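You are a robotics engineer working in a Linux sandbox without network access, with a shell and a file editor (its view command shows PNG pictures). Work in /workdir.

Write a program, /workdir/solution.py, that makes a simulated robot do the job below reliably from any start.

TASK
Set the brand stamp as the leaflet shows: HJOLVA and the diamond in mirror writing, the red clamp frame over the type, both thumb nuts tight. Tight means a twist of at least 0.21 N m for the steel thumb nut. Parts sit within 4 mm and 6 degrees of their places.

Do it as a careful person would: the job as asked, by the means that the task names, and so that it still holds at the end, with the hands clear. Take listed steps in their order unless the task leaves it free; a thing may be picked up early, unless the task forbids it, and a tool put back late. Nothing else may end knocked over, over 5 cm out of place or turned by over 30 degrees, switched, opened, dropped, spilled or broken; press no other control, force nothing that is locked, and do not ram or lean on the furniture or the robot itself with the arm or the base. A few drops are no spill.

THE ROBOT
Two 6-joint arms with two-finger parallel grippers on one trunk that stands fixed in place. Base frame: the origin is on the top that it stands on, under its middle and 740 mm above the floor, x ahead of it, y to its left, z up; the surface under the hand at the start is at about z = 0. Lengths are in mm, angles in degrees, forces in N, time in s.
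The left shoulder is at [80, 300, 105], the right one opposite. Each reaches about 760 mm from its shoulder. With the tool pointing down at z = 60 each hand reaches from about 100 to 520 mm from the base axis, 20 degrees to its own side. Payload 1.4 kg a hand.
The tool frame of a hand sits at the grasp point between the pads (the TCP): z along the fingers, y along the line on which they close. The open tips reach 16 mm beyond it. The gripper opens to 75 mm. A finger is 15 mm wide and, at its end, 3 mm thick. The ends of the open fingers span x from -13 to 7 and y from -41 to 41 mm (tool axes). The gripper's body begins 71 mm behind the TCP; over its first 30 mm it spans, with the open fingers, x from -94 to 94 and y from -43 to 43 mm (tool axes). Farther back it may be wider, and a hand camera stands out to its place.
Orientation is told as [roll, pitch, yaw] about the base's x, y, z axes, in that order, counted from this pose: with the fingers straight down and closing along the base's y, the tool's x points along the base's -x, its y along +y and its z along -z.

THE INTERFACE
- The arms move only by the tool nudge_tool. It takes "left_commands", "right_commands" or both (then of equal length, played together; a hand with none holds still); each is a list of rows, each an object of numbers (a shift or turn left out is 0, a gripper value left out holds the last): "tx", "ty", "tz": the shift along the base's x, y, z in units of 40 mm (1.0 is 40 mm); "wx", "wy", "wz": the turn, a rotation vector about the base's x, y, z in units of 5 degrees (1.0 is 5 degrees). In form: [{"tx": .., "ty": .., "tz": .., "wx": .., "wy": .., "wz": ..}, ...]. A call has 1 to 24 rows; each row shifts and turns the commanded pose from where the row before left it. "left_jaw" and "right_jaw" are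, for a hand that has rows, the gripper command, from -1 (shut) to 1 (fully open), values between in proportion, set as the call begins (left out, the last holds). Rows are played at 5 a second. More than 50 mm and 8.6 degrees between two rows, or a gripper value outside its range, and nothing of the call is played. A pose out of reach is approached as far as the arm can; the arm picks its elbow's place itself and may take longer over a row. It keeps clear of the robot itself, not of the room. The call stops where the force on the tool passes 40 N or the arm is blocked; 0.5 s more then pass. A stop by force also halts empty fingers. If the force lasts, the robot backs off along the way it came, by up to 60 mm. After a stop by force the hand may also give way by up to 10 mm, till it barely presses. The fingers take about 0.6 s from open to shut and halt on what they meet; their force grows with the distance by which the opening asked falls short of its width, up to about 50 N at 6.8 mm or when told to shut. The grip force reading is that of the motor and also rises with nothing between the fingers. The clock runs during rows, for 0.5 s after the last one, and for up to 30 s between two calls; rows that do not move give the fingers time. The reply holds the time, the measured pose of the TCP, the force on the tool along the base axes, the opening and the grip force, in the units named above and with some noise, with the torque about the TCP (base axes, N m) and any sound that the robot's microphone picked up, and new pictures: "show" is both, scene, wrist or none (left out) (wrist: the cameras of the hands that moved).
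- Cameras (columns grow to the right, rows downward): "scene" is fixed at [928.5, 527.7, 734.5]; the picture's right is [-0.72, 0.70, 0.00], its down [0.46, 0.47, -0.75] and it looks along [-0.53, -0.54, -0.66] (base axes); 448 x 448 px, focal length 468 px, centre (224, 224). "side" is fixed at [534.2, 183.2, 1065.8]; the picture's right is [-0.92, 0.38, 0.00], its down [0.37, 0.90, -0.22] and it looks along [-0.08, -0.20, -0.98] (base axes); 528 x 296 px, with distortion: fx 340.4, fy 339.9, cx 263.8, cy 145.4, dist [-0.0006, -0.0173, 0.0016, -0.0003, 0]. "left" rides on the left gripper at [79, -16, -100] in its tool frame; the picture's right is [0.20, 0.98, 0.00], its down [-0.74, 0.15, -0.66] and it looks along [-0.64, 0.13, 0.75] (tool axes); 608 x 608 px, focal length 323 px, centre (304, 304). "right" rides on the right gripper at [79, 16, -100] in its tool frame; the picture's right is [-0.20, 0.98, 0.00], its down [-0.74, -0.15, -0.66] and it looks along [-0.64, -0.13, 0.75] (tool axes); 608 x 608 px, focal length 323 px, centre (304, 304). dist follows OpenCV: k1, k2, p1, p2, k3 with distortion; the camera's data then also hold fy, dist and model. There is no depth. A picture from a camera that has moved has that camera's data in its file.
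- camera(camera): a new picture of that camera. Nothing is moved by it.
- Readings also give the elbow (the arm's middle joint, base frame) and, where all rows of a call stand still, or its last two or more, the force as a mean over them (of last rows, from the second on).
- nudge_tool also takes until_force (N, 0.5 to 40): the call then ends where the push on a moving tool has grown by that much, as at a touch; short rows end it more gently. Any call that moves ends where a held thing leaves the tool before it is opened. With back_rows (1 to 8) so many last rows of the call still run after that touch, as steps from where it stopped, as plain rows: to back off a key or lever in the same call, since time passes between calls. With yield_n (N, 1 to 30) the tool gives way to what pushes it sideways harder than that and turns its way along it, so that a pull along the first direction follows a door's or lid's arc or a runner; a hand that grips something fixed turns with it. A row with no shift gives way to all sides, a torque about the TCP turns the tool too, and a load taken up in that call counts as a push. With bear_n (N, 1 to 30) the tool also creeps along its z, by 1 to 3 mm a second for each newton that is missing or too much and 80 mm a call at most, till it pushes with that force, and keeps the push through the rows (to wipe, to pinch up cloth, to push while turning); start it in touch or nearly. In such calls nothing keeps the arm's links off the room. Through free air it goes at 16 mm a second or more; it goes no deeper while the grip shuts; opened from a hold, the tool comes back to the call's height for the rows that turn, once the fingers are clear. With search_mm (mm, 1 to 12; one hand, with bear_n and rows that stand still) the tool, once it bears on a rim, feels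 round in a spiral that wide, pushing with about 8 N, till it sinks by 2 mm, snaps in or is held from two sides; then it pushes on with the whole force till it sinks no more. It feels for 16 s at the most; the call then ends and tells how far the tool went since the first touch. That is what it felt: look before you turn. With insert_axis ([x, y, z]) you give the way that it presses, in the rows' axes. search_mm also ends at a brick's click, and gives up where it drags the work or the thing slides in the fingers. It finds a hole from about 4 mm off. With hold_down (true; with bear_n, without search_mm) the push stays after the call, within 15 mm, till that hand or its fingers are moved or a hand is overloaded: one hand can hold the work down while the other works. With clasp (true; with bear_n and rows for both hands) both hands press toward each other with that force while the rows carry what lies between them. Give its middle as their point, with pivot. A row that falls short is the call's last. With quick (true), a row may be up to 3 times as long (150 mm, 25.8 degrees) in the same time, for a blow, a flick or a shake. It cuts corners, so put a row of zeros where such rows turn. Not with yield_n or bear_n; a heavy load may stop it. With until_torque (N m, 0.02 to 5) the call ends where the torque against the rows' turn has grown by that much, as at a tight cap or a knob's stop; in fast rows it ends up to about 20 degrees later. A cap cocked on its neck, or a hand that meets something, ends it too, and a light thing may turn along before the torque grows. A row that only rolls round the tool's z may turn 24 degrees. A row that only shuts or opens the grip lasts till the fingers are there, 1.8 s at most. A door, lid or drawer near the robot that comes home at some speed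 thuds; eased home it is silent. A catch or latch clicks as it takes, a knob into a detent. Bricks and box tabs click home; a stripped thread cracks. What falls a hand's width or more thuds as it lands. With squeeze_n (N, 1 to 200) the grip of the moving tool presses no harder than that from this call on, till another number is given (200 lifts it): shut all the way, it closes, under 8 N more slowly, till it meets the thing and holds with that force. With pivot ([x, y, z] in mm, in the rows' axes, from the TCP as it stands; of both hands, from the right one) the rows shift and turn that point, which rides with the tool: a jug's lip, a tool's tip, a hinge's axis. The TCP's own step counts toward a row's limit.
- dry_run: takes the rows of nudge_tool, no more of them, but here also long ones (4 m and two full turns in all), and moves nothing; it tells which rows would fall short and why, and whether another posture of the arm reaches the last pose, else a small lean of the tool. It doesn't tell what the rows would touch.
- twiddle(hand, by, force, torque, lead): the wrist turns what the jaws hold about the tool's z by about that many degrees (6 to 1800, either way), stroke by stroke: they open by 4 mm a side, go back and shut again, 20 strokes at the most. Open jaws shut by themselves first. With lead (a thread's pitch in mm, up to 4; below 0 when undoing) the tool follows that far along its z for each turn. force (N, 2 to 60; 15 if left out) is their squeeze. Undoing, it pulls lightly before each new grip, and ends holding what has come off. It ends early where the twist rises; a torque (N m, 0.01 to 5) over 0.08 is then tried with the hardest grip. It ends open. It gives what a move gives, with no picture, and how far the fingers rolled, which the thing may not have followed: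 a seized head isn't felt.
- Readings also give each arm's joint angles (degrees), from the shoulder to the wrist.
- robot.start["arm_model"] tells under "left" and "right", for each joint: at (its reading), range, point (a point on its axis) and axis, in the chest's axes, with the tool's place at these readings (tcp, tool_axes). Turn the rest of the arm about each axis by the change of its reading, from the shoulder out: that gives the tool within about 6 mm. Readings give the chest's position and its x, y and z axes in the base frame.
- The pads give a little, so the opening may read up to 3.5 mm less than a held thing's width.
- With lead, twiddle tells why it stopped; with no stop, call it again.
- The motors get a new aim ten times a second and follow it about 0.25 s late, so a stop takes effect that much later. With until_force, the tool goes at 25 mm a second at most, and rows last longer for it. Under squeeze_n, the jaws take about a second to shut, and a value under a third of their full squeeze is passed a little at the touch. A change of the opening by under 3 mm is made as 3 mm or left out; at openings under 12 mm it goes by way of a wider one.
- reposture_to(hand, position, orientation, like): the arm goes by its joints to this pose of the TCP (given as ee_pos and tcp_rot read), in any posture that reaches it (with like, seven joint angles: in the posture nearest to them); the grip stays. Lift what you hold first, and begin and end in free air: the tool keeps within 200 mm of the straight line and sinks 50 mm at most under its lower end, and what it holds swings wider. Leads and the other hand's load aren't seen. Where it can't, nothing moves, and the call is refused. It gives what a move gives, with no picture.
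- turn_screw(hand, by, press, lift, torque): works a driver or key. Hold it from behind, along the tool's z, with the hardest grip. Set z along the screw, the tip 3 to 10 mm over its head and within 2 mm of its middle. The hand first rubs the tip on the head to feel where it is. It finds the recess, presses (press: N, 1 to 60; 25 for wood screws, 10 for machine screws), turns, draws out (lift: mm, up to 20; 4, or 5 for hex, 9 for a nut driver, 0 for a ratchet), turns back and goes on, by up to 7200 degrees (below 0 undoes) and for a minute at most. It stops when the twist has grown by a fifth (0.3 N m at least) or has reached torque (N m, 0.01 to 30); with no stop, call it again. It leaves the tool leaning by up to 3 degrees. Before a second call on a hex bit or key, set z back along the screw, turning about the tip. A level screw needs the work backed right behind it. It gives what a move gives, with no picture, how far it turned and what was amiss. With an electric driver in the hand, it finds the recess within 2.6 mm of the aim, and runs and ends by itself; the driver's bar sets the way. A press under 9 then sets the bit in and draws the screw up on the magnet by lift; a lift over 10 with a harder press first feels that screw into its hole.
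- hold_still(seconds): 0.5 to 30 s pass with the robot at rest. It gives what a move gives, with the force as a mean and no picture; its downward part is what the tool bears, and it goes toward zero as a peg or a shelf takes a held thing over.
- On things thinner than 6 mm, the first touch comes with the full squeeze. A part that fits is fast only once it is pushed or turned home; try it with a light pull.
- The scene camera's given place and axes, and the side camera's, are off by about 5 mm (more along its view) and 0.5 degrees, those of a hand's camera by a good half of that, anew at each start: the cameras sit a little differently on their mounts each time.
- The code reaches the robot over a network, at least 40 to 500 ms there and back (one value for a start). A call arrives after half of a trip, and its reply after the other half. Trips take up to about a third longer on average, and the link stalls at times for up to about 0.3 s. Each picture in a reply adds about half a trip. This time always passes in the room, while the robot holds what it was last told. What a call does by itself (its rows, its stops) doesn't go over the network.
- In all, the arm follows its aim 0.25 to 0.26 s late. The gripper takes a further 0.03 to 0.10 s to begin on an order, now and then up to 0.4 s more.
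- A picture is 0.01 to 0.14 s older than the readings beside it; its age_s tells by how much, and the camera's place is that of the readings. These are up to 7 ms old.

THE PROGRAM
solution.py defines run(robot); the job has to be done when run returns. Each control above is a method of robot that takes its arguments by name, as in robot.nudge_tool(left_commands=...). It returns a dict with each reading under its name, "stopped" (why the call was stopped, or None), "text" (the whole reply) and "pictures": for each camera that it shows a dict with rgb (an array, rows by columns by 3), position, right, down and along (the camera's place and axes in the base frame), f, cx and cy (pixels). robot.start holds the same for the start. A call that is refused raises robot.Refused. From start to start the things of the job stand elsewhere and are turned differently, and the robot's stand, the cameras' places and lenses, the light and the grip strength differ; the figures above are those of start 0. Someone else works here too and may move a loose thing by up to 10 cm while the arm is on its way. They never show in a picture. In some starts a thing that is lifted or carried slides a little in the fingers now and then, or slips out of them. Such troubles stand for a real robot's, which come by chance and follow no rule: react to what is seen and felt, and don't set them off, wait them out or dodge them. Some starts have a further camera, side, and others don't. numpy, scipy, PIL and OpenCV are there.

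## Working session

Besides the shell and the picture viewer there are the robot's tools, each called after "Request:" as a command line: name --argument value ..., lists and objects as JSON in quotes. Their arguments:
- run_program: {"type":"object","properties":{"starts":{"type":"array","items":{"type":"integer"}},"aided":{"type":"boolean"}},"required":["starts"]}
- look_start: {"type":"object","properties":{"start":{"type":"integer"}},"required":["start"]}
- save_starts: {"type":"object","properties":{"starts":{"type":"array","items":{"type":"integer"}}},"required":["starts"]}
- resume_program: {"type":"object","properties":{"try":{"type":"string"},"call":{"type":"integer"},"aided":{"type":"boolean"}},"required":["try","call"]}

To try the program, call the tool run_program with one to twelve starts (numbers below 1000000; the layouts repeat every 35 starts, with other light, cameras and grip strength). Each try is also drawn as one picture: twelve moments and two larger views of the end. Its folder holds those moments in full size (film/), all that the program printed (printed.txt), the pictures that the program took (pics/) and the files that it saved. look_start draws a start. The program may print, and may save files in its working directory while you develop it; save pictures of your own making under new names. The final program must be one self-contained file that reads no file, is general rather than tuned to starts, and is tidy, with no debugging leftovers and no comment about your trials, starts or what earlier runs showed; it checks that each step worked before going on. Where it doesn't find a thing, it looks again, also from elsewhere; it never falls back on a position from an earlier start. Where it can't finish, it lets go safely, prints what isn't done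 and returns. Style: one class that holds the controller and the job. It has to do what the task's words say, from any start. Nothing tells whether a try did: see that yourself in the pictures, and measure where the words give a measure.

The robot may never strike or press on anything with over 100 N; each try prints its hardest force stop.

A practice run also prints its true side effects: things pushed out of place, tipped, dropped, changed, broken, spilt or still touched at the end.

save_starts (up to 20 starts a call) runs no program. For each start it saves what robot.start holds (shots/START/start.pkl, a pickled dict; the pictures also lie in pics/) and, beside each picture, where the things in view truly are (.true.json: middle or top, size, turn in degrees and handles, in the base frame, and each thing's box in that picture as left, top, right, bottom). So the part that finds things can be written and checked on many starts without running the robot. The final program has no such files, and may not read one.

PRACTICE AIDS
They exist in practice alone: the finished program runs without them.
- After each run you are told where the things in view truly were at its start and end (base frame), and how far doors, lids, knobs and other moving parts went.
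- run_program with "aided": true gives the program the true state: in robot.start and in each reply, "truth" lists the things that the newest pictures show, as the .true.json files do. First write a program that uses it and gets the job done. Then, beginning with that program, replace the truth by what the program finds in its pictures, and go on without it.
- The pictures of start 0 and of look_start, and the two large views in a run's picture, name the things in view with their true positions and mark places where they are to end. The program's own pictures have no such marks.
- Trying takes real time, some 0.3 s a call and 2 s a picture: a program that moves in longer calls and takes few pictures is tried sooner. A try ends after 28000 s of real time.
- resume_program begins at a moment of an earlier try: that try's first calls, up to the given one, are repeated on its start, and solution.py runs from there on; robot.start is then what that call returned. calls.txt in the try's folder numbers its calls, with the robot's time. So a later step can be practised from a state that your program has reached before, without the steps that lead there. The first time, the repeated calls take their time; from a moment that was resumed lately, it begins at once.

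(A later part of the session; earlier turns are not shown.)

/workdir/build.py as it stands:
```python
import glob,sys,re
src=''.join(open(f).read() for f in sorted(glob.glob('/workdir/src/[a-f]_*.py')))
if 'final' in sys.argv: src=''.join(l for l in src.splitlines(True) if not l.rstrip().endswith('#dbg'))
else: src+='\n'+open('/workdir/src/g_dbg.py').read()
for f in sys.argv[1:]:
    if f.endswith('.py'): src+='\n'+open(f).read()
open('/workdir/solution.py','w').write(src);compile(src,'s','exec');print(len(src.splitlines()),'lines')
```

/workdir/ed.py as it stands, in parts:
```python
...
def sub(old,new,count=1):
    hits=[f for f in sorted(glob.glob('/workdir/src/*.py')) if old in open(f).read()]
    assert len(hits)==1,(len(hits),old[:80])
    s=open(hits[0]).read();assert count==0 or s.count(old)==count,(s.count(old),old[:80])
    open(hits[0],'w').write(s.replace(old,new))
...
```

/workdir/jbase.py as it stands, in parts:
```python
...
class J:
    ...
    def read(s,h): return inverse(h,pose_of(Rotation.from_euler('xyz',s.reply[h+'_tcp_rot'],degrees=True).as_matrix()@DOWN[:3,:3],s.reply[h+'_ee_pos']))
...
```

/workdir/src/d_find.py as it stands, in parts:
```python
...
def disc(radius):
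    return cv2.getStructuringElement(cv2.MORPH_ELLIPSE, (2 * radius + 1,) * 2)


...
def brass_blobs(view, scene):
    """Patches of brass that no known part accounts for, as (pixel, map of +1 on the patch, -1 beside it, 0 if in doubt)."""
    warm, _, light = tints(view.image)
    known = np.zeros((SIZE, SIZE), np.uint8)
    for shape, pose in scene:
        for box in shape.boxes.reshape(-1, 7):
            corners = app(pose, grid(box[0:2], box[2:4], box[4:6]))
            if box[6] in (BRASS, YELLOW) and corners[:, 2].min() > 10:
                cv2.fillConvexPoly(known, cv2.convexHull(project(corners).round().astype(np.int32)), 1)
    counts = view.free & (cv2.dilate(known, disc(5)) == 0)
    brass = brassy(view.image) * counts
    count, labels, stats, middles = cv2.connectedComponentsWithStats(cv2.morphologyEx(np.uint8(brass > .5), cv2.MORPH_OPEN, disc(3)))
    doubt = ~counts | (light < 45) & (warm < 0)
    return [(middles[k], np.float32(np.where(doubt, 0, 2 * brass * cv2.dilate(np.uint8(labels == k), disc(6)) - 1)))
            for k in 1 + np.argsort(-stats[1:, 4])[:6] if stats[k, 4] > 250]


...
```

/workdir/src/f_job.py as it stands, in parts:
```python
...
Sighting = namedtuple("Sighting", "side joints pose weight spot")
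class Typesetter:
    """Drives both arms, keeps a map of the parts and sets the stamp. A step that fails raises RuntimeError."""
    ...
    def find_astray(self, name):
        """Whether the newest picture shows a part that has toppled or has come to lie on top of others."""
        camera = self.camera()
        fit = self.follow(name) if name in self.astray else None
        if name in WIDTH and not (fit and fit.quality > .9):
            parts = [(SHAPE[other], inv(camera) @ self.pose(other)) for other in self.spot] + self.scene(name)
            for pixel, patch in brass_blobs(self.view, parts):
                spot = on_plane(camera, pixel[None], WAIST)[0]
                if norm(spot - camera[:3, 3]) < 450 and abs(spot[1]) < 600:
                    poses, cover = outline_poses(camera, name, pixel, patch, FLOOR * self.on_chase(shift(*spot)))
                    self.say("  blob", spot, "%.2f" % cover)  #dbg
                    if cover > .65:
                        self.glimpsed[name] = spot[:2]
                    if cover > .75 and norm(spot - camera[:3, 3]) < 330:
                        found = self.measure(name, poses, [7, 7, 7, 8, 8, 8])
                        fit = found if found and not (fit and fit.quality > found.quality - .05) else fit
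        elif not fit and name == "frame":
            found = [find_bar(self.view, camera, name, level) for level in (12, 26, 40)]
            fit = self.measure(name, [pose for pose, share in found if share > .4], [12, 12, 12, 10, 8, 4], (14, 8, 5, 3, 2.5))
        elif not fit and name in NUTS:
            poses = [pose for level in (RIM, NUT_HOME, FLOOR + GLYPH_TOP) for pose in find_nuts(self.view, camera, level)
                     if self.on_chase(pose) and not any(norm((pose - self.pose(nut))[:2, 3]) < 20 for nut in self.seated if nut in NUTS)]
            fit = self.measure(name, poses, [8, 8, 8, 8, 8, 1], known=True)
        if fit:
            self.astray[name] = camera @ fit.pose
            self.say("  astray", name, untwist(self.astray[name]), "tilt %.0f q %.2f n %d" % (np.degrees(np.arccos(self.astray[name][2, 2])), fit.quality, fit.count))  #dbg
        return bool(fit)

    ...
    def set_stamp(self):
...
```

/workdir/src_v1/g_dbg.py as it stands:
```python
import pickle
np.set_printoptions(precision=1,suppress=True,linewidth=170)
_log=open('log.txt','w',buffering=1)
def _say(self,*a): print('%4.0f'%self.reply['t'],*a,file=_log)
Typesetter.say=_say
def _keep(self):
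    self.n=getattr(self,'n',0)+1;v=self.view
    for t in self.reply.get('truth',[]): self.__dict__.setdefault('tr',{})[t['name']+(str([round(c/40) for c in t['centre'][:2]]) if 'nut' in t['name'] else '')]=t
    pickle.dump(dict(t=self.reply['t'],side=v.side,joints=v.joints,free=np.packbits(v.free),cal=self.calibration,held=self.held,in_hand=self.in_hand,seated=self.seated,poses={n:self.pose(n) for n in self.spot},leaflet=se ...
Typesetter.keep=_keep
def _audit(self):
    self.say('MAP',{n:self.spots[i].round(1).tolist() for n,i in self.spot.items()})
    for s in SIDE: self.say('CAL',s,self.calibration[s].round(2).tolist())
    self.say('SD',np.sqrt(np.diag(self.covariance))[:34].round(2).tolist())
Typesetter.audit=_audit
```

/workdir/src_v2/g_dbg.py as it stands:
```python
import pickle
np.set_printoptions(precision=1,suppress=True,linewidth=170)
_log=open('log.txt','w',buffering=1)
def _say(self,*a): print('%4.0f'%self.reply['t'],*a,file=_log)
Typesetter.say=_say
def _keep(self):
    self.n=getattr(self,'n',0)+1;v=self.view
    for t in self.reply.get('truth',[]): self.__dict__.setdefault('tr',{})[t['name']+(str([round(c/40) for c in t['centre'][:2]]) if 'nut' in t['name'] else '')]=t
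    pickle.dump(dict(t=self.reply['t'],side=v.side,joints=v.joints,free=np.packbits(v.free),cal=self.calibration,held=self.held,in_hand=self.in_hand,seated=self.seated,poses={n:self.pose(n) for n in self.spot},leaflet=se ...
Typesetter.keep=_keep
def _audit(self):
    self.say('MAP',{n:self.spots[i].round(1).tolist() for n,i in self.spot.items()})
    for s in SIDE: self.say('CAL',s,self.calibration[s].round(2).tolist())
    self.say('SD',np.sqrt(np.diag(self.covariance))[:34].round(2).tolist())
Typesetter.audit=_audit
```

```bash
cd /workdir && sed -n 700,1172p src/f_job.py
```

```text
        poses = []
        for point in app(planar(*head[:2], heading), np.outer(np.arange(17), [DRAG_STEP, 0, 0])):
            axis = unit(point - tail)
            tail = point - 1.47 * STUD * axis
            poses.append(planar(*(point - STUD * axis)[:2], np.degrees(np.arctan2(stud * axis[1], stud * axis[0]))))
        return np.array(poses)

    def choose_drag(self):
        """The arm, its poses along the way, the chase's poses, and the parts that lie in that way."""
        options, loose = [], [name for name in [*self.spot, *self.astray] if name != "chase"]
        around, lean = grid(np.arange(0, 360, 15), (0, 10, 20, 30, 38)).T
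        for stud, aside in grid((-STUD, STUD), np.arange(-90, 91, 15)):
            poses = self.trailing(stud, yaw_of(self.pose("chase")) + 180 * (stud < 0) + aside)
            balls, tips = placed(poses, part_balls("chase")), app(poses, [(stud, 0, 0), (-stud, 0, 0)])
            gaps = {name: clearance(balls, Room(solids(name, self.pose(name), 0), None, None, -99)) for name in loose}
            cost = np.maximum(remoteness(tips).max(1) - 490, 0) / 6 + np.arange(len(poses)) / 5 + abs(aside) / 25
            for name, gap in gaps.items():
                cost += np.maximum.accumulate(gap < np.minimum(14, gap[0] - .5)) * (2 if remoteness(self.pose(name)[:3, 3]) < 620 else 99)
            gap = clearance(balls, Room([], self.leaflet, None, -99))
            cost[np.maximum.accumulate(gap < min(15, gap[0] - .5)) | (np.arange(len(poses)) < 2)] = np.inf
            tools = shift(*tips[:, 0, :2].T, RIM + 2)[:, None] @ grip_pose("chase", around, lean)
            for side in SIDE:
                strain = self.strain(side, tools)
                total = cost[:, None] + np.maximum.accumulate(strain) + (lean / 22) ** 2
                for end, k in zip(*np.unravel_index(np.argsort(total, axis=None)[:4], total.shape)):
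                    in_way = [name for name, gap in gaps.items() if gap[:end + 1].min() < min(14, gap[0] - .5)]
                    effort = self.effort(side, tools[[0, end // 2, end], k], 24, self.room(side, LOOSE)).max()
                    options.append((total[end, k] + effort, side, tools[:end + 1, k], poses[:end + 1], in_way))
        cost, *choice = min(options, key=lambda option: option[0])
        if np.isinf(cost):
            raise LookupError("the chase is out of reach")
        self.say("DRAG %.1f" % cost, choice[0], untwist(choice[2][-1]), "%.0f" % lean_of(choice[1][0]), choice[3])  #dbg
        return choice

    def draw_chase(self, _):
        """One move toward having both ends of the chase within reach. Returns whether they are."""
        if self.held:
            self.put_down()
        if remoteness(app(self.pose("chase"), [(-STUD, 0, 0), (STUD, 0, 0)])).max() < 578:
            self.lane = []
            return True
        side, tools, poses, in_way = self.choose_drag()
        self.lane = [box for pose in [*poses[:-1:2], poses[-1]] for box in solids("chase", pose, 15)[:1]]
        if in_way:
            self.fetch(in_way[0])
            return False
        self.approach(side, tools[0], 45, 24)
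        self.look(side, "chase")
        point = app(inv(poses[0]), tools[0, :3, 3])
        tools = shift(*(app(self.pose("chase"), point) - tools[0, :3, 3])) @ tools
        self.line(side, above(tools[0], 20))
        self.settle(side, 1.5, 3)
        self.line(side, tools[0], 4)
        self.settle(side, 1.5, 3)
        self.wait(side, 5, opening=0, squeeze_n=200)
        self.say("  stud", self.opening(side))  #dbg
        if not 4 < self.opening(side) < 11:
            raise RuntimeError("the fingers did not get hold of the stud")
        way, pull, step = unit((tools[-1] - tools[0])[:3, 3]), 6., 1
        try:
            for _ in range(len(tools) + 15):
                self.line(side, tools[step], 4, force=pull * way)
                lag = way @ (tools[step] - self.tool(side))[:3, 3]
                self.say("  pull %.1f lag %.1f" % (pull, lag), untwist(inv(tools[step]) @ self.tool(side)), self.reply[side + "_ft_force"])  #dbg
                pull = np.clip(pull + np.clip(lag / 5, -3, 3), 0, 30)
                if lag < 12 and (step := step + 1) == len(tools):
                    break
        finally:
            self.enter("chase", poses[norm((tools - self.tool(side))[:, :3, 3]).argmin()])
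        self.goal[side] = self.joints(side)
        self.let_go(side, 24)
        self.inspect("chase")
        return False

    def raking_effort(self, far, side, name, tools):
        """For each way to hold the frame, what it costs to sweep a far part closer with it, and the frame's first and last pose."""
        heading, hand, way_round, length = grid(np.arange(0, 360, 6), (-90, 90), (0, 180), (60, 90, 130, 175, 220)).T
        starts = planar(*self.pose(far)[:2, 3], heading)
        moves = shift(*(length * starts[:, :2, 0].T))
        rakes = starts @ shift(-52) @ turn(2, hand) @ shift(34) @ turn(1, 4) @ shift(-136) @ turn(2, way_round)
        end = remoteness((moves @ starts)[:, :3, 3])
        cost = np.where(end < remoteness(starts[:, :3, 3]) - 20, np.maximum(end - 540, 0) / 5 + length / 60, np.inf)
        room = self.room(side, [name, far])._replace(floor=-99)
        for i in np.nonzero(np.isfinite(cost))[0]:
            sweep = between(np.eye(4), moves[i], 8)
            if (clearance(placed(np.vstack([[np.eye(4)], sweep]) @ rakes[i], part_balls(name)), room).min() < 8
                    or clearance(placed(sweep @ self.pose(far), part_balls(far)), room).min() < 15):
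                cost[i] = np.inf
        ways = np.stack([rakes, moves @ rakes], 1)[np.isfinite(cost)]
        poses = (ways[:, :, None] @ tools).reshape(-1, 4, 4)
        effort = self.effort(side, poses, 54, room._replace(floor=0)).reshape(len(ways), 2, len(tools)).sum(1)
        effort[norm((ways[:, :1] @ tools - self.pose(far))[..., :2, 3]) < 100] = np.inf
        cost = np.vstack([cost[np.isfinite(cost), None] + effort, np.full(len(tools), np.inf)])
        return cost.min(0), np.vstack([ways, np.zeros((1, 2, 4, 4))])[cost.argmin(0)]

    def draw_part(self, far):
        """One move toward having a part within reach of the fingers, with the frame as a rake. Returns whether it is."""
        self.search([far])
        options = self.grip_options(far)
        if remoteness(self.pose(far)[:3, 3]) < 580 or options and options[0][0] < 32:
            return True
        way = self.fetch("frame", partial(self.raking_effort, far))
        if way is None:
            return False
        side, before = self.working, self.pose(far)
        self.say("RAKE", far, side, untwist(way[0]), untwist(way[1])[:2], "%.0f" % lean_of(way[0] @ inv(self.in_hand)))  #dbg
        self.approach(side, way[0] @ inv(self.in_hand))
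        self.look(side, far)
        self.search([far])
        if norm((self.pose(far) - before)[:2, 3]) > 10:
            return False
        tip = shift(136 * np.sign(-way[0, 2, 0]))
        first, last = way @ tip @ shift(z=-7) @ turn(1, 1.7 * np.sign(-way[0, 2, 0])) @ inv(tip) @ inv(self.in_hand)
        self.line(side, above(way[0] @ inv(self.in_hand), 15))
        self.line(side, first, 3)
        self.say("  rake", untwist(self.tool(side) @ self.in_hand @ tip))  #dbg
        self.line(side, last, 5)
        self.say("  rake", untwist(self.tool(side) @ self.in_hand @ tip))  #dbg
        move = (last - first)[:3, 3]
        self.enter(far, shift(*move - 25 * unit(move)) @ before)
        self.line(side, shift(*-15 * unit(move)) @ last, 5)
        self.line(side, above(shift(*-15 * unit(move)) @ last), 6)
        self.inspect(far)
        return False

    # ------------------------------------------------------------ fitting the parts
    def chase_near(self, point):
        """The chase's pose as the newest picture shows it round one of its points."""
        fit = self.measure("chase", [self.pose("chase")], [2, 2, 2, .6, .6, .6], (4, 2.5), known=True)
        seen = self.camera() @ fit.pose if fit else self.pose("chase")
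        level = turn(2, yaw_of(seen))
        self.say("  chase", app(seen, point) - app(self.pose("chase"), point), "%.2f" % (yaw_of(inv(self.pose("chase")) @ seen)), fit and fit.count)  #dbg
        return shift(*app(seen, point) - app(level, point)) @ level

    def hover(self, side, goal, height, asides=((0, 0),)):
        """Brings the held part over its goal and measures both. Returns the chase's pose."""
        before = self.pose("chase")
        self.target = side, before @ goal @ inv(self.in_hand)
        tools = before @ shift(*np.transpose(asides), height - goal[2, 3]) @ goal @ inv(self.in_hand)
        q = self.joints_for(side, tools)
        gap = clearance(arm_balls(side, q, self.calibration[side], self.balls(side, self.opening(side))), self.room(side))
        score = np.minimum(leeway(q), 10) + np.minimum(np.nan_to_num(gap), 10)
        self.travel(side, q[score.argmax()])
        sure, self.confirmed = self.confirmed == "chase", None
        if "chase" not in self.look(side, "chase") and not sure:
            self.inspect("chase")
            raise RuntimeError("the chase was not seen under the hand")
        if np.abs(untwist(inv(before) @ self.pose("chase"))).max() > 12:
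            raise RuntimeError("the chase has been moved")
        return self.chase_near(goal[:3, 3])

    def held_on(self, side, chase):
        return inv(chase) @ self.tool(side) @ self.in_hand

    def fit_type(self, side, name, goal):
        """Tilts a type into the pocket along one wall, stands it up and pushes it against the row."""
        way_round, last = turn(2, yaw_of(goal)), name == list(WIDTH)[-1]
        packed = goal[0, 3]
        gap = 5 if last else min(5 + overhang(name, way_round @ inv(self.in_hand)), (POCKET_END - packed - WIDTH[name] / 2) / 2)
        chase = self.hover(side, shift(gap) @ goal, 60)

        def tool(x, inside_wall, z, tilt, wall):
            return (chase @ shift(x, wall * (POCKET_SIDE - inside_wall), z) @ turn(0, -wall * tilt) @ shift(0, -wall * FOOT)
                    @ way_round @ inv(self.in_hand))

        wall = max((-1, 1), key=lambda w: leeway(self.joints_for(side, tool(packed, 3.5, RIM + 6, 6, w))))
        x, down, to_wall, to_row = packed + gap, np.array([0, 0, -2.]), 1.5 * wall * chase[:3, 1], -chase[:3, 0]
        self.line(side, tool(x, 3.5, 50, 6, wall))
        self.settle(side, 1.5, 3)
        self.line(side, tool(x, 3.5, RIM + 6, 6, wall), 5)
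        self.settle(side, 1)
        self.say("  hover", untwist(self.held_on(side, chase)), "x %.1f" % x)  #dbg
        if last:
            x, down = packed, down + 1.5 * to_row
            self.line(side, tool(x, 3.5, RIM + 5, 6, wall), 1.5, force=1.5 * to_row)
        self.line(side, tool(x, 3.5, RIM - 5, 6, wall), 2, force=down * [1, 1, 0])
        self.line(side, tool(x, 0, RIM - 5, 6, wall), 1, force=down)
        self.push(side, down + to_wall)
        self.say("  wall", untwist(self.held_on(side, chase)))  #dbg
        self.line(side, tool(x, 0, FLOOR, 0, wall), 2, force=down + to_wall)
        self.push(side, [0, 0, -4])
        self.press_home(side, chase, FLOOR + 3.5, name)
        if not last:
            packed = sum(list(WIDTH.values())[:list(WIDTH).index(name)]) + WIDTH[name] / 2 - POCKET_END
            self.line(side, tool(packed, .3, FLOOR, 0, wall), 1.5, force=[0, 0, -1.5])
            self.push(side, [0, 0, -1.5] + to_row * (2.5 + .6 * len(self.seated)))
        self.say("  packed", untwist(self.held_on(side, chase)), "x %.1f" % packed)  #dbg
        self.seated[name] = shift(packed, 0, FLOOR) @ way_round
        self.let_go(side, 35)

    def press_home(self, side, chase, height, name):
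        """Works the held part down until its foot is below a height on the chase."""
        along = np.array([chase[:3, 0], .35 * chase[:3, 1]])
        for wiggle in [(1.5, 4), (4, 2, along), (3, 4.5), (6.5, 2, along), (4.5, 5), None]:
            self.say("  down", untwist(self.held_on(side, chase)))  #dbg
            if height - 25 < self.held_on(side, chase)[2, 3] < height:
                return
            if wiggle:
                self.wiggle(side, *wiggle)
        raise RuntimeError(f"the {name} does not go down")

    def fit_frame(self, side, goal):
        """Hooks the frame's window on one side of the type, levels it and lowers it over the studs."""
        chase = self.hover(side, goal, HOVER, ((0, 55), (0, -55), (0, 35), (0, -35)))
        middle = (self.seated["H"][0, 3] + WIDTH["H"] / 2 - POCKET_END) / 2

        def tool(x, aside, z, tilt, wall):
            return chase @ shift(x, wall * aside, z) @ turn(0, -wall * tilt) @ turn(2, yaw_of(goal)) @ inv(self.in_hand)

        wall = max((-1, 1), key=lambda w: leeway(self.joints_for(side, tool(0, 4, 54, 10, w))))
        to_type = -wall * chase[:3, 1]
        self.line(side, tool(middle, 4, HOVER, 5, wall))
        self.line(side, tool(middle, 4, 54, 10, wall), 4)
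        self.settle(side)
        self.say("  hover", untwist(self.held_on(side, chase)))  #dbg
        self.line(side, tool(middle, 4, 42, 10, wall), 2)
        self.line(side, tool(middle, 0, 41, 10, wall), 1, force=[0, 0, -1])
        self.push(side, 1.5 * to_type + [0, 0, -2])
        self.say("  wall", untwist(self.held_on(side, chase)))  #dbg
        x = -np.clip(self.held_on(side, chase)[0, 3] - middle, -3, 3)
        self.line(side, tool(x, 0, 38, 0, wall), 1.5, force=.5 * to_type + [0, 0, -1.5])
        self.line(side, tool(x, 0, 32, 0, wall), 2, force=[0, 0, -2])
        self.press_home(side, chase, 35, "frame")
        self.line(side, tool(0, 0, RIM, 0, wall), 2, force=[0, 0, -3])
        self.press_home(side, chase, RIM + 3.5, "frame")
        self.seated["frame"] = goal
        self.let_go(side, RELEASE["frame"])

    def fit_nut(self, side, name, goal):
        """Feels the tip of the stud with the nut's rim, then lowers the nut until it has sunk below that height."""
        chase = self.hover(side, goal, HOVER)

        def lower(aside, depth, drift):
            """Lowers the nut from above a point beside the stud. Returns how far it has strayed on the way."""
            tool = chase @ goal @ inv(self.in_hand) @ shift(*aside)
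            self.line(side, shift(*-drift, 9) @ tool, 4)
            self.settle(side, .7)
            self.say("  hover", untwist(self.held_on(side, chase)))  #dbg
            self.line(side, shift(*-drift, STUD_TOP - THREAD_START - depth) @ tool, 1.5)
            self.say("  land ", untwist(self.held_on(side, chase)))  #dbg
            strayed = (self.tool(side) - tool)[:2, 3]
            self.push(side, [0, 0, -2])
            self.say("  touch", untwist(self.held_on(side, chase)))  #dbg
            return np.clip(drift + .7 * strayed, -3, 3)

        self.line(side, chase @ shift(z=15) @ goal @ inv(self.in_hand))
        drift = lower((0, 8.5 * SIDE[side]), 3, np.zeros(2))
        miss = STUD_TOP - self.held_on(side, chase)[2, 3]
        if abs(miss) > 6:
            raise RuntimeError(f"the {name} has missed its stud")
        ray = unit(self.in_hand[:3, 3] - self.mount(side)[:3, 3])
        self.in_hand = shift(*ray * miss / (self.tool(side)[2, :3] @ ray)) @ self.in_hand
        self.line(side, shift(z=6) @ self.tool(side), 3)
        for aside in ((0, 0), (0, 0), (1.6, 0), (-1.6, 0), (0, 1.6), (0, -1.6)):
            drift = lower(aside, 5, drift)
            for sideways in (1.2, 1.8, None):
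                x, y, z = (self.held_on(side, chase) - goal)[:3, 3]
                if z < 2 and np.hypot(x, y) < 4.5:
                    self.seated[name] = shift(*goal[:3, 3])
                    self.let_go(side, RELEASE[name])
                    return
                if sideways:
                    self.wiggle(side, sideways, 2.5)
                    self.say("  wiggled", untwist(self.held_on(side, chase)))  #dbg
        raise RuntimeError(f"the {name} does not go onto its stud")

    def seen_in_place(self, side, name):
        """Whether a part of the stamp is seen to sit right, and its pose if it is seen at all."""
        pose, used = None, []
        for attempt in range(3):
            if attempt:
                points = app(self.pose(name), SHAPE[name].middle + SHAPE[name].half * grid(*[(-1, 1)] * 3))
                self.look_at(points, np.ones(len(points)), used)
            else:
                self.look(side)
                used.append((side, self.view.joints))
            if fit := self.follow(name):
                pose = self.camera() @ fit.pose
                place = self.chase_near(self.seated[name][:3, 3]) @ self.seated[name]
                miss = untwist(inv(place) @ pose)
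                ray = unit(SHAPE[name].middle - app(inv(place), self.camera()[:3, 3]))
                self.say("  seat", name, miss, "q %.2f n %d" % (fit.quality, fit.count), "ray %.1f" % (miss[:3] @ ray))  #dbg
                miss[:3] -= ray * np.clip(miss[2] / ray[2], -1.5, 5)
                if np.all(np.abs(miss) < [9 if name in WIDTH else 3.5, 3.5, 2.5, 5, 5, 5]):
                    self.seated[name][0, 3] += miss[0] * self.seated[name][0, 0] * (name in WIDTH)
                    return True, pose
        return False, pose

    def check_seat(self, side, name):
        right, pose = self.seen_in_place(side, name)
        if not right:
            self.forget(name)
            if pose is not None:
                self.astray[name] = pose
            raise RuntimeError(f"the {name} does not sit right")

    def bring(self, name):
        """One move of a part toward its place in the stamp. Returns whether it is there."""
        if name in self.seated:
            return True
        if self.held != name and name in WIDTH and not self.draw_part(name):
            return False
        goal = self.fetch(name, self.fitting_effort)
        if goal is None:
            return False
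        side = self.working
        self.say("FIT", name)  #dbg
        if name in WIDTH:
            self.fit_type(side, name, goal)
        elif name in NUTS:
            self.fit_nut(side, name, goal)
        else:
            self.fit_frame(side, goal)
        self.check_seat(side, name)
        return True

    # ------------------------------------------------------------ turning the nuts
    def choose_stroke(self, name):
        """The arm, its lean and the angles between which it can turn a nut farthest."""
        angles, options = np.arange(0, 720, 8), []
        for side in SIDE:
            for lean in LEANS[2:]:
                tools = [self.pose("chase") @ shift(self.stud[name], 0, z + 2) @ grip_pose(name, angles, lean) for z in (NUT_HOME, THREAD_START)]
                cost = sum(self.effort(side, t, RELEASE[name], self.room(side, [name])) for t in tools)
                cost[1:][~(np.abs(np.diff(self.joints_for(side, tools[0]), axis=0)).max(1) < 25)] = np.inf
                for count in range(4, 24):
                    sums = np.lib.stride_tricks.sliding_window_view(cost, count).mean(1)
                    i = sums.argmin()
                    options.append((sums[i] + (lean / 14) ** 2 + 300 / count, side, lean, angles[i + count - 1], angles[i]))
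        cost, *choice = min(options)
        if np.isinf(cost):
            raise LookupError(f"the {name} cannot be turned from here")
        self.say("STROKE", name, "%.1f" % cost, choice)  #dbg
        return choice

    def grip_nut(self, side, name, squeeze):
        self.wait(side, 4, opening=0, squeeze_n=squeeze)
        if abs(self.opening(side) - 27.3) > 2.5:
            raise RuntimeError(f"the fingers did not get hold of the {name}")

    def twist_on(self, side, point):
        """The torque with which an upright axis through a point resists a clockwise turn of the hand."""
        lever = (self.tool(side)[:3, 3] - point) / 1000
        return self.reply[side + "_ft_torque"][2] + np.cross(lever, self.reply[side + "_ft_force"])[2]

    def pull_tight(self, side, name, joints_at, angle):
        """Turns a nut on in steps so small that the twist cannot overshoot. Returns whether it has come tight."""
        self.glide(side, joints_at(angle - np.arange(2, 9, 2)))
        self.wait(side, 3)
        axis, turned, twist_now = self.pose(name)[:3, 3], 8, 0
        friction = self.twist_on(side, axis)
        self.grip_nut(side, name, 200)
        while turned < 60 and (turned < 25 or twist_now > .08):
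            turned += max((TWIST - twist_now) / STIFFNESS[5], .6)
            self.glide(side, joints_at([angle - turned] * 2), force=[0, 0, -1])
            twist_now = self.twist_on(side, axis) - friction
            self.say("  twist %.1f %.2f (%.2f)" % (turned, twist_now, friction))  #dbg
            if twist_now > TWIST:
                return True
        return False

    def tighten(self, name):
        """Runs a nut down stroke by stroke, with a light grip, and then pulls it tight."""
        side, lean, start, end = self.choose_stroke(name)
        angles, stud = np.linspace(start, end, int((start - end) / 7.9) + 1), self.stud[name]
        self.approach(side, self.pose(name) @ grip_pose(name, start, lean), 35, RELEASE[name])
        self.look(side)
        chase, resists = self.chase_near([stud, 0, NUT_HOME]), False

        def tool_at(angle):
            return chase @ shift(stud, 0, self.seated[name][2, 3] + 2) @ grip_pose(name, np.asarray(angle), lean)

        def joints_at(angle):
            return self.joints_for(side, tool_at(angle))

        self.line(side, above(tool_at(start), 14))
        self.settle(side, 1.2, 3)
        self.line(side, tool_at(start), 4)
        for count in range(int(3600 / (start - end)) + 4):
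            self.settle(side, 1.3, 2)
            if resists:
                if self.pull_tight(side, name, joints_at, start):
                    break
                resists = False
            else:
                self.grip_nut(side, name, 25)
                try:
                    self.glide(side, joints_at(angles[1:]), force=[0, 0, -2 if count < 2 else -1], until_torque=.16)
                    resists = self.twist_on(side, self.pose(name)[:3, 3]) > .2
                except RuntimeError as stop:
                    self.say("  STOP", stop)  #dbg
                    resists = True
                self.say("  stroke", count, self.reply[side + "_ft_torque"], untwist(inv(tool_at(end)) @ self.tool(side)))  #dbg
            reached = norm(joints_at(angles) - self.goal[side]).argmin()
            self.seated[name][2, 3] = max(self.seated[name][2, 3] - PITCH * (start - angles[reached]) / 360, NUT_HOME)
            self.wait(side, 1, opening=RELEASE[name])
            self.glide(side, joints_at(angles[reached::-1]))
        else:
            raise RuntimeError(f"the {name} does not come tight")
        self.let_go(side, RELEASE[name])
        run_down = self.seated[name][2, 3] < NUT_HOME + .8
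        self.seated[name][2, 3] = NUT_HOME
        if not (self.seen_in_place(side, name)[0] or run_down):
            raise RuntimeError(f"the {name} has jammed above the frame")
        self.tight.add(name)
        return True

    # ------------------------------------------------------------ the whole job
    def recover(self):
        """After a step has failed: frees the hand and lifts it, with its part if it still holds one."""
        side = self.working
        if side is None:
            return
        self.wait(side, 2)
        if self.held and self.opening(side) < 15:
            self.last_at[self.held], self.held = self.tool(side)[:2, 3], None
        if not self.held and self.tool(side)[2, 3] < 70:
            self.wait(side, 3, opening=min(self.opening(side) + 10, 75))
        self.rise(side)

    def persist(self, step, name=None):
        """Repeats a step until it reports success, by other ways where one has failed."""
        failed = False
        for _ in range(18):
            self.target = None
            self.checkpoint(name)  #dbg
            try:
                if failed:
                    self.recover()
                if step(name):
                    return
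                failed = False
            except (RuntimeError, self.robot.Refused) as trouble:
                print(f"Trying again: {trouble}.")
                self.say("TROUBLE", trouble)  #dbg
                self.failures += [self.target] if self.target else []
                failed = True
        raise LookupError(f"the {name or 'last step'} has failed too often")

    def clear_hands(self, _):
        if self.held:
            self.put_down()
        self.park()
        return True

    def assemble(self):
        self.survey()
        self.persist(self.draw_chase, "chase")
        for name in WIDTH:
            self.persist(self.bring, name)
        for name in NUTS:
            self.persist(self.draw_part, name)
        self.persist(self.bring, "frame")
        self.search(NUTS)
        along = [(inv(self.pose("chase")) @ self.pose(name))[0, 3] for name in NUTS]
        self.stud = dict(zip(NUTS, (-STUD, STUD) if along[0] < along[1] else (STUD, -STUD)))
        for name in NUTS:
            self.persist(lambda nut: self.bring(nut) and self.tighten(nut), name)

    def set_stamp(self):
        for work in (self.assemble, lambda: self.persist(self.clear_hands)):
            try:
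                work()
            except (LookupError, RuntimeError, self.robot.Refused) as trouble:
                print(f"Giving up: {trouble}.")
        self.audit()  #dbg
        left = [f"the {name} is not set" for name in LOOSE[1:] if name not in self.seated]
        left += [f"the {name} is not tight" for name in NUTS if name in self.seated and name not in self.tight]
        print(f"Not done: {', '.join(left)}." if left else "The stamp is set.")


def run(robot):
    Typesetter(robot).set_stamp()
```

```bash
cd /workdir && cat ed.py && cat t43.py && cat x3.py && cat x2.py && python3 - <<'E'
from ed import *
sub("""    count, labels, stats, middles = cv2.connectedComponentsWithStats(cv2.morphologyEx(np.uint8(brass > .5), cv2.MORPH_OPEN, disc(3)))
""","""    solid = cv2.morphologyEx(cv2.morphologyEx(np.uint8(brass > .5), cv2.MORPH_OPEN, disc(2)), cv2.MORPH_CLOSE, disc(5))
    count, labels, stats, middles = cv2.connectedComponentsWithStats(cv2.morphologyEx(solid, cv2.MORPH_OPEN, disc(3)))
""")
sub("""                        fit = found if found and not (fit and fit.quality > found.quality - .05) else fit
""","""                        if found and found.count >= 28 and not (fit and fit.quality > found.quality - .05):
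                            fit = found
""")
E
python3 build.py; export OMP_NUM_THREADS=1 OPENBLAS_NUM_THREADS=1; rm -f v/a.png; python3 t43.py 018_start2 J 598 7
```

```text
import glob
def sub(old,new,count=1):
    hits=[f for f in sorted(glob.glob('/workdir/src/*.py')) if old in open(f).read()]
    assert len(hits)==1,(len(hits),old[:80])
    s=open(hits[0]).read();assert count==0 or s.count(old)==count,(s.count(old),old[:80])
    open(hits[0],'w').write(s.replace(old,new))
def span(a,b,new):
    """replace from the text a up to (not including) the text b"""
    hits=[f for f in sorted(glob.glob('/workdir/src/*.py')) if a in open(f).read()]
    assert len(hits)==1,(len(hits),a[:80])
    s=open(hits[0]).read();assert s.count(a)==1,a;i=s.index(a);j=s.index(b,i+1) if b else len(s)
    open(hits[0],'w').write(s[:i]+new+s[j:])
# fallen-type detection on recorded views
exec(open('/workdir/t41.py').read());exec('def load_view'+open('/workdir/lib.py').read().split('def load_view')[1]);import glob
run,name,t0=sys.argv[1],sys.argv[2],float(sys.argv[3]);ims=[];Typesetter.say=lambda s,*a:print(*a,end=' ')
for n in range(view_at(run,t0),len(glob.glob(f'/workdir/runs/{run}/v*.pkl'))+1)[:int(sys.argv[4])]:
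    d,v=load_view(run,n);j=world(2);j.calibration=d['cal'];j.view=v;j.spot={};j.seated=d['seated']
    for k,p in d['poses'].items():
        if k!=name: j.enter(k,p)
    tr=[t for t in d['truth'] if tname(t)==name];t=time.time()
    print('\n',int(d['t']),tr and (tr[0]['centre'],tr[0]['yaw'],tr[0].get('tilt')),end=' ');ok=j.find_astray(name)
    if ok: print('C',app(j.astray[name],[0,0,18]),end=' ')
    print('%.1fs'%(time.time()-t),end='')
    if tr:
        u=project(app(inv(d['camera']),tr[0]['centre']));im=overlay(v,[(SHAPE[name],inv(d['camera'])@j.astray[name])] if ok else [])
        im=cv2.getRectSubPix(im,(130,130),tuple(np.clip(u,0,608).tolist()));cv2.putText(im,'%d'%d['t'],(2,12),0,.4,(0,0,255),1);ims.append(im)
while len(ims)%10: ims.append(ims[0]*0)
cv2.imwrite('/workdir/v/a.png',np.vstack([np.hstack(ims[i:i+10]) for i in range(0,len(ims),10)]))
# development only: the fingers let go of each listed part once, in mid-carry
DROP=set(LOOSE);_rng=np.random.default_rng(int(__import__('time').time()))
_travel=Typesetter.travel
def _travel2(self,side,goal,opening=None):
    if self.held in DROP and side==self.working:
        DROP.discard(self.held)
        w=route(side,self.goal[side],goal,self.calibration[side],self.balls(side,self.opening(side)),self.room(side))
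        if w is not None:
            self.swing(side,[self.goal[side]+(w[0]-self.goal[side])*_rng.uniform(.1,.7)])
            self.say('DROP',self.held,untwist(self.tool(side))[:3])
            q=self.goal[side]+(w[0]-self.goal[side])*.25
            self.swing(side,[q],opening=min(75,self.opening(side)+14));self.wait(side,2);self.wait(side,4,opening=0)
            raise RuntimeError('dropped on purpose')
    _travel(self,side,goal,opening)
Typesetter.travel=_travel2
def run(robot):
    j=Typesetter(robot)
    for s in SIDE: j.take_over(s)
    rng=np.random.default_rng(1);out=[]
    side='left'
    j.swing('right',[PARKED]);j.swing('left',[np.array([0,10,80,85,0,0.])])
    while len(out)<260:
        sw,r,z=rng.uniform(-100,60),rng.uniform(90,260),rng.choice([20,35,70,100,150])
        tool=planar(60,300,sw)@shift(r,0,z)@turn(2,rng.uniform(-120,120))@turn(1,-rng.choice([-40,-30,-20,-10,0,0,10,20]))@DOWN
        q=inverse(side,tool)
        if leeway(q)<2: continue
        cur=forward(side,j.aim[side]);mid=forward(side,np.r_[q[0],10,80,85,0,q[5]])
        T=np.array([cur,mid,tool])
        rows=np.c_[np.diff(T[:,:3,3],axis=0)/40,untwist(T[1:]@inv(T[:-1]))[:,3:]/5]
        r=robot.dry_run(left_commands=[dict(zip(("tx","ty","tz","wx","wy","wz"),row)) for row in rows.tolist()])
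        out.append((q,r['text']))
    pickle.dump(out,open('dry.pkl','wb'))
2151 lines

 598 ([208.0, 58.0, 15.0], -95.0, 99) 0.0s
 604 ([208.0, 58.0, 15.0], -95.0, 99)   blob [207.   57.7  21. ] 0.86 0.1s
 608 ([208.0, 58.0, 15.0], -95.0, 99)   blob [208.9  57.9  21. ] 0.90 0.1s
 615 ([208.0, 58.0, 15.0], -95.0, 99)   blob [210.2  50.3  21. ] 0.91   astray J [225.4  58.8  15.2  72.8 -79.3 -68.1] tilt 99 q 0.98 n 51 C [207.7  60.3  12.5] 0.1s
 620 ([208.0, 58.0, 15.0], -95.0, 99)   blob [218.1  42.9  21. ] 0.89 0.0s
 627 ([208.0, 58.0, 15.0], -95.0, 99)   blob [206.1  57.4  21. ] 0.96   astray J [225.7  55.3  15.9  71.5 -80.5 -67.8] tilt 99 q 1.00 n 30 C [207.9  57.   13.2] 0.1s
 634 ([208.0, 58.0, 15.0], -95.0, 99) 0.0s
```

Request:
run_program --starts '[0,3,23,32]' --aided true

```text
start 0: the program crashed; ended at 117 s after 45 calls; force stops 0; side effects: none; picture: runs/019_start0/film.png
truly, at the start (base frame, mm): stamp chase middle [644.0, -152.0, 20.0], turned -10.0 degrees; diamond type middle [263.0, -133.0, 18.0], turned 11.0 degrees; letter a type middle [594.0, 17.0, 18.0], turned -3.0 degrees; letter v type middle [550.0, 146.0, 18.0], turned -149.0 degrees; letter l type middle [37.0, -141.0, 18.0], turned -72.0 degrees; letter o type middle [656.0, 87.0, 18.0], turned -126.0 degrees; letter j type middle [403.0, -183.0, 18.0], turned 174.0 degrees; letter h type middle [367.0, -99.0, 18.0], turned -84.0 degrees; clamp frame middle [368.0, 87.0, 5.0], turned -1.0 degrees; steel thumb nut middle [474.0, -45.0, 6.0], turned -89.0 degrees; steel thumb nut middle [80.0, 0.0, 6.0], turned -148.0 degrees; leaflet middle [411.0, -351.0, 133.0], turned -177.0 degrees
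truly, at the end (base frame, mm): stamp chase middle [644.0, -152.0, 20.0], turned -10.0 degrees; diamond type middle [263.0, -133.0, 18.0], turned 11.0 degrees; letter a type middle [594.0, 17.0, 18.0], turned -3.0 degrees; letter v type middle [550.0, 146.0, 18.0], turned -149.0 degrees; letter l type middle [37.0, -141.0, 18.0], turned -72.0 degrees; letter o type middle [656.0, 87.0, 18.0], turned -126.0 degrees; letter j type middle [403.0, -183.0, 18.0], turned 174.0 degrees; letter h type middle [367.0, -99.0, 18.0], turned -84.0 degrees; clamp frame middle [368.0, 87.0, 5.0], turned -1.0 degrees; steel thumb nut middle [474.0, -45.0, 6.0], turned -89.0 degrees; steel thumb nut middle [80.0, 0.0, 6.0], turned -148.0 degrees; leaflet middle [411.0, -351.0, 133.0], turned -177.0 degrees
Traceback (most recent call last):
  File "solution.py", line 2116, in run
    Typesetter(robot).set_stamp()
    ~~~~~~~~~~~~~~~~~~~~~~~~~~~^^
  File "solution.py", line 2106, in set_stamp
    work()
    ~~~~^^
  File "solution.py", line 2091, in assemble
    self.persist(self.draw_chase, "chase")
    ~~~~~~~~~~~~^^^^^^^^^^^^^^^^^^^^^^^^^^
  File "solution.py", line 2069, in persist
    self.checkpoint(name)  #dbg
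    ~~~~~~~~~~~~~~~^^^^^^
  File "solution.py", line 2144, in _checkpoint
    pickle.dump({k:v for k,v in self.__dict__.items() if k not in('robot','reply','view','tr')},open('c%04d.pkl'%self.robot.n,'wb'))
    ~~~~~~~~~~~^^^^^^^^^^^^^^^^^^^^^^^^^^^^^^^^^^^^^^^^^^^^^^^^^^^^^^^^^^^^^^^^^^^^^^^^^^^^^^^^^^^^^^^^^^^^^^^^^^^^^^^^^^^^^^^^^^^^^
_pickle.PicklingError: Can't pickle <class '<run_path>.Sighting'>: import of module '<run_path>' failed

start 3: the program crashed; ended at 51 s after 20 calls; force stops 0; side effects: none; picture: runs/019_start3/film.png
truly, at the start (base frame, mm): stamp chase middle [659.0, 14.0, 20.0], turned 0.0 degrees; diamond type middle [438.0, -39.0, 18.0], turned -40.0 degrees; letter a type middle [359.0, -159.0, 18.0], turned 90.0 degrees; letter v type middle [565.0, -192.0, 18.0], turned 90.0 degrees; letter l type middle [189.0, -114.0, 18.0], turned -115.0 degrees; letter o type middle [522.0, -119.0, 18.0], turned -151.0 degrees; letter j type middle [152.0, -2.0, 18.0], turned 7.0 degrees; letter h type middle [477.0, -205.0, 18.0], turned 80.0 degrees; clamp frame middle [247.0, 93.0, 5.0], turned -170.0 degrees; steel thumb nut middle [474.0, 20.0, 6.0], turned 103.0 degrees; steel thumb nut middle [274.0, -27.0, 6.0], turned -165.0 degrees; leaflet middle [444.0, -352.0, 133.0], turned -177.0 degrees
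truly, at the end (base frame, mm): stamp chase middle [659.0, 14.0, 20.0], turned 0.0 degrees; diamond type middle [438.0, -39.0, 18.0], turned -40.0 degrees; letter a type middle [359.0, -159.0, 18.0], turned 90.0 degrees; letter v type middle [565.0, -192.0, 18.0], turned 90.0 degrees; letter l type middle [189.0, -114.0, 18.0], turned -115.0 degrees; letter o type middle [522.0, -119.0, 18.0], turned -151.0 degrees; letter j type middle [152.0, -2.0, 18.0], turned 7.0 degrees; letter h type middle [477.0, -205.0, 18.0], turned 80.0 degrees; clamp frame middle [247.0, 93.0, 5.0], turned -170.0 degrees; steel thumb nut middle [474.0, 20.0, 6.0], turned 103.0 degrees; steel thumb nut middle [274.0, -27.0, 6.0], turned -165.0 degrees; leaflet middle [444.0, -352.0, 133.0], turned -177.0 degrees; trial roll middle [-100.0, -390.0, 49.0], turned 140.0 degrees
Traceback (most recent call last):
  File "solution.py", line 2116, in run
    Typesetter(robot).set_stamp()
    ~~~~~~~~~~~~~~~~~~~~~~~~~~~^^
  File "solution.py", line 2106, in set_stamp
    work()
    ~~~~^^
  File "solution.py", line 2091, in assemble
    self.persist(self.draw_chase, "chase")
    ~~~~~~~~~~~~^^^^^^^^^^^^^^^^^^^^^^^^^^
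  File "solution.py", line 2069, in persist
    self.checkpoint(name)  #dbg
    ~~~~~~~~~~~~~~~^^^^^^
  File "solution.py", line 2144, in _checkpoint
    pickle.dump({k:v for k,v in self.__dict__.items() if k not in('robot','reply','view','tr')},open('c%04d.pkl'%self.robot.n,'wb'))
    ~~~~~~~~~~~^^^^^^^^^^^^^^^^^^^^^^^^^^^^^^^^^^^^^^^^^^^^^^^^^^^^^^^^^^^^^^^^^^^^^^^^^^^^^^^^^^^^^^^^^^^^^^^^^^^^^^^^^^^^^^^^^^^^^
_pickle.PicklingError: Can't pickle <class '<run_path>.Sighting'>: import of module '<run_path>' failed

start 23: the program crashed; ended at 69 s after 29 calls; force stops 0; side effects: none; picture: runs/019_start23/film.png
truly, at the start (base frame, mm): stamp chase middle [470.0, -158.0, 20.0], turned -167.0 degrees; diamond type middle [337.0, -55.0, 18.0], turned 22.0 degrees; letter a type middle [525.0, 104.0, 18.0], turned -49.0 degrees; letter v type middle [711.0, 42.0, 18.0], turned 129.0 degrees; letter l type middle [203.0, -61.0, 18.0], turned 75.0 degrees; letter o type middle [489.0, -44.0, 18.0], turned 166.0 degrees; letter j type middle [208.0, 64.0, 18.0], turned -48.0 degrees; letter h type middle [377.0, 122.0, 18.0], turned 38.0 degrees; clamp frame middle [447.0, 25.0, 5.0], turned -180.0 degrees; steel thumb nut middle [701.0, -141.0, 6.0], turned -57.0 degrees; steel thumb nut middle [244.0, -149.0, 6.0], turned 168.0 degrees; leaflet middle [454.0, -353.0, 133.0], turned -177.0 degrees; trial roll middle [-100.0, -390.0, 49.0], turned 140.0 degrees
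truly, at the end (base frame, mm): stamp chase middle [470.0, -158.0, 20.0], turned -167.0 degrees; diamond type middle [337.0, -55.0, 18.0], turned 22.0 degrees; letter a type middle [525.0, 104.0, 18.0], turned -49.0 degrees; letter v type middle [711.0, 42.0, 18.0], turned 129.0 degrees; letter l type middle [203.0, -61.0, 18.0], turned 75.0 degrees; letter o type middle [489.0, -44.0, 18.0], turned 166.0 degrees; letter j type middle [208.0, 64.0, 18.0], turned -48.0 degrees; letter h type middle [377.0, 122.0, 18.0], turned 38.0 degrees; clamp frame middle [447.0, 25.0, 5.0], turned -180.0 degrees; steel thumb nut middle [701.0, -141.0, 6.0], turned -57.0 degrees; steel thumb nut middle [244.0, -149.0, 6.0], turned 168.0 degrees; leaflet middle [454.0, -353.0, 133.0], turned -177.0 degrees; trial roll middle [-100.0, -390.0, 49.0], turned 140.0 degrees
Traceback (most recent call last):
  File "solution.py", line 2116, in run
    Typesetter(robot).set_stamp()
    ~~~~~~~~~~~~~~~~~~~~~~~~~~~^^
  File "solution.py", line 2106, in set_stamp
    work()
    ~~~~^^
  File "solution.py", line 2091, in assemble
    self.persist(self.draw_chase, "chase")
    ~~~~~~~~~~~~^^^^^^^^^^^^^^^^^^^^^^^^^^
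  File "solution.py", line 2069, in persist
    self.checkpoint(name)  #dbg
    ~~~~~~~~~~~~~~~^^^^^^
  File "solution.py", line 2144, in _checkpoint
    pickle.dump({k:v for k,v in self.__dict__.items() if k not in('robot','reply','view','tr')},open('c%04d.pkl'%self.robot.n,'wb'))
    ~~~~~~~~~~~^^^^^^^^^^^^^^^^^^^^^^^^^^^^^^^^^^^^^^^^^^^^^^^^^^^^^^^^^^^^^^^^^^^^^^^^^^^^^^^^^^^^^^^^^^^^^^^^^^^^^^^^^^^^^^^^^^^^^
_pickle.PicklingError: Can't pickle <class '<run_path>.Sighting'>: import of module '<run_path>' failed

start 32: the program crashed; ended at 103 s after 39 calls; force stops 0; side effects: none; picture: runs/019_start32/film.png
truly, at the start (base frame, mm): stamp chase middle [404.0, -84.0, 20.0], turned -169.0 degrees; diamond type middle [181.0, -223.0, 18.0], turned -41.0 degrees; letter a type middle [322.0, -198.0, 18.0], turned 38.0 degrees; letter v type middle [535.0, 208.0, 18.0], turned -173.0 degrees; letter l type middle [472.0, 147.0, 18.0], turned -37.0 degrees; letter o type middle [748.0, -2.0, 18.0], turned 2.0 degrees; letter j type middle [197.0, -144.0, 18.0], turned -103.0 degrees; letter h type middle [644.0, -176.0, 18.0], turned 122.0 degrees; clamp frame middle [452.0, 30.0, 5.0], turned 180.0 degrees; steel thumb nut middle [799.0, 131.0, 6.0], turned 37.0 degrees; steel thumb nut middle [222.0, 158.0, 6.0], turned -15.0 degrees; leaflet middle [455.0, -356.0, 133.0], turned -178.0 degrees
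truly, at the end (base frame, mm): stamp chase middle [404.0, -84.0, 20.0], turned -169.0 degrees; diamond type middle [181.0, -223.0, 18.0], turned -41.0 degrees; letter a type middle [322.0, -198.0, 18.0], turned 38.0 degrees; letter v type middle [535.0, 208.0, 18.0], turned -173.0 degrees; letter l type middle [472.0, 147.0, 18.0], turned -37.0 degrees; letter o type middle [748.0, -2.0, 18.0], turned 2.0 degrees; letter j type middle [197.0, -144.0, 18.0], turned -103.0 degrees; letter h type middle [644.0, -176.0, 18.0], turned 122.0 degrees; clamp frame middle [452.0, 30.0, 5.0], turned 180.0 degrees; steel thumb nut middle [799.0, 131.0, 6.0], turned 37.0 degrees; steel thumb nut middle [222.0, 158.0, 6.0], turned -15.0 degrees; leaflet middle [455.0, -356.0, 133.0], turned -178.0 degrees
Traceback (most recent call last):
  File "solution.py", line 2116, in run
    Typesetter(robot).set_stamp()
    ~~~~~~~~~~~~~~~~~~~~~~~~~~~^^
  File "solution.py", line 2106, in set_stamp
    work()
    ~~~~^^
  File "solution.py", line 2091, in assemble
    self.persist(self.draw_chase, "chase")
    ~~~~~~~~~~~~^^^^^^^^^^^^^^^^^^^^^^^^^^
  File "solution.py", line 2069, in persist
    self.checkpoint(name)  #dbg
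    ~~~~~~~~~~~~~~~^^^^^^
  File "solution.py", line 2144, in _checkpoint
    pickle.dump({k:v for k,v in self.__dict__.items() if k not in('robot','reply','view','tr')},open('c%04d.pkl'%self.robot.n,'wb'))
    ~~~~~~~~~~~^^^^^^^^^^^^^^^^^^^^^^^^^^^^^^^^^^^^^^^^^^^^^^^^^^^^^^^^^^^^^^^^^^^^^^^^^^^^^^^^^^^^^^^^^^^^^^^^^^^^^^^^^^^^^^^^^^^^^
_pickle.PicklingError: Can't pickle <class '<run_path>.Sighting'>: import of module '<run_path>' failed
```

```bash
cd /workdir && python3 - <<'E'
from ed import *
sub("""pickle.dump({k:v for k,v in self.__dict__.items() if k not in('robot','reply','view','tr')},""","""pickle.dump({k:([tuple(s) for s in v] if k=='sightings' else v) for k,v in self.__dict__.items() if k not in('robot','reply','view','tr')},""")
E
python3 build.py; cat > xr.py <<'E'
# development only: resume from a checkpoint that is embedded below
def run(robot):
    j=Typesetter(robot);j.__dict__.update(pickle.loads(__import__('base64').b64decode(CK)));j.sightings=[Sighting(*s) for s in j.sightings]
    j.survey=lambda:None
    j.set_stamp()
E
cat > ck.py <<'E'
import sys,base64,os
run,n=sys.argv[1],int(sys.argv[2])
open('/workdir/xck.py','w').write('CK=%r\n'%base64.b64encode(open(f'/workdir/runs/{run}/c{n:04d}.pkl','rb').read()))
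os.system('cd /workdir; python3 build.py xck.py xr.py '+' '.join(sys.argv[3:]))
E
```

```text
2151 lines
```

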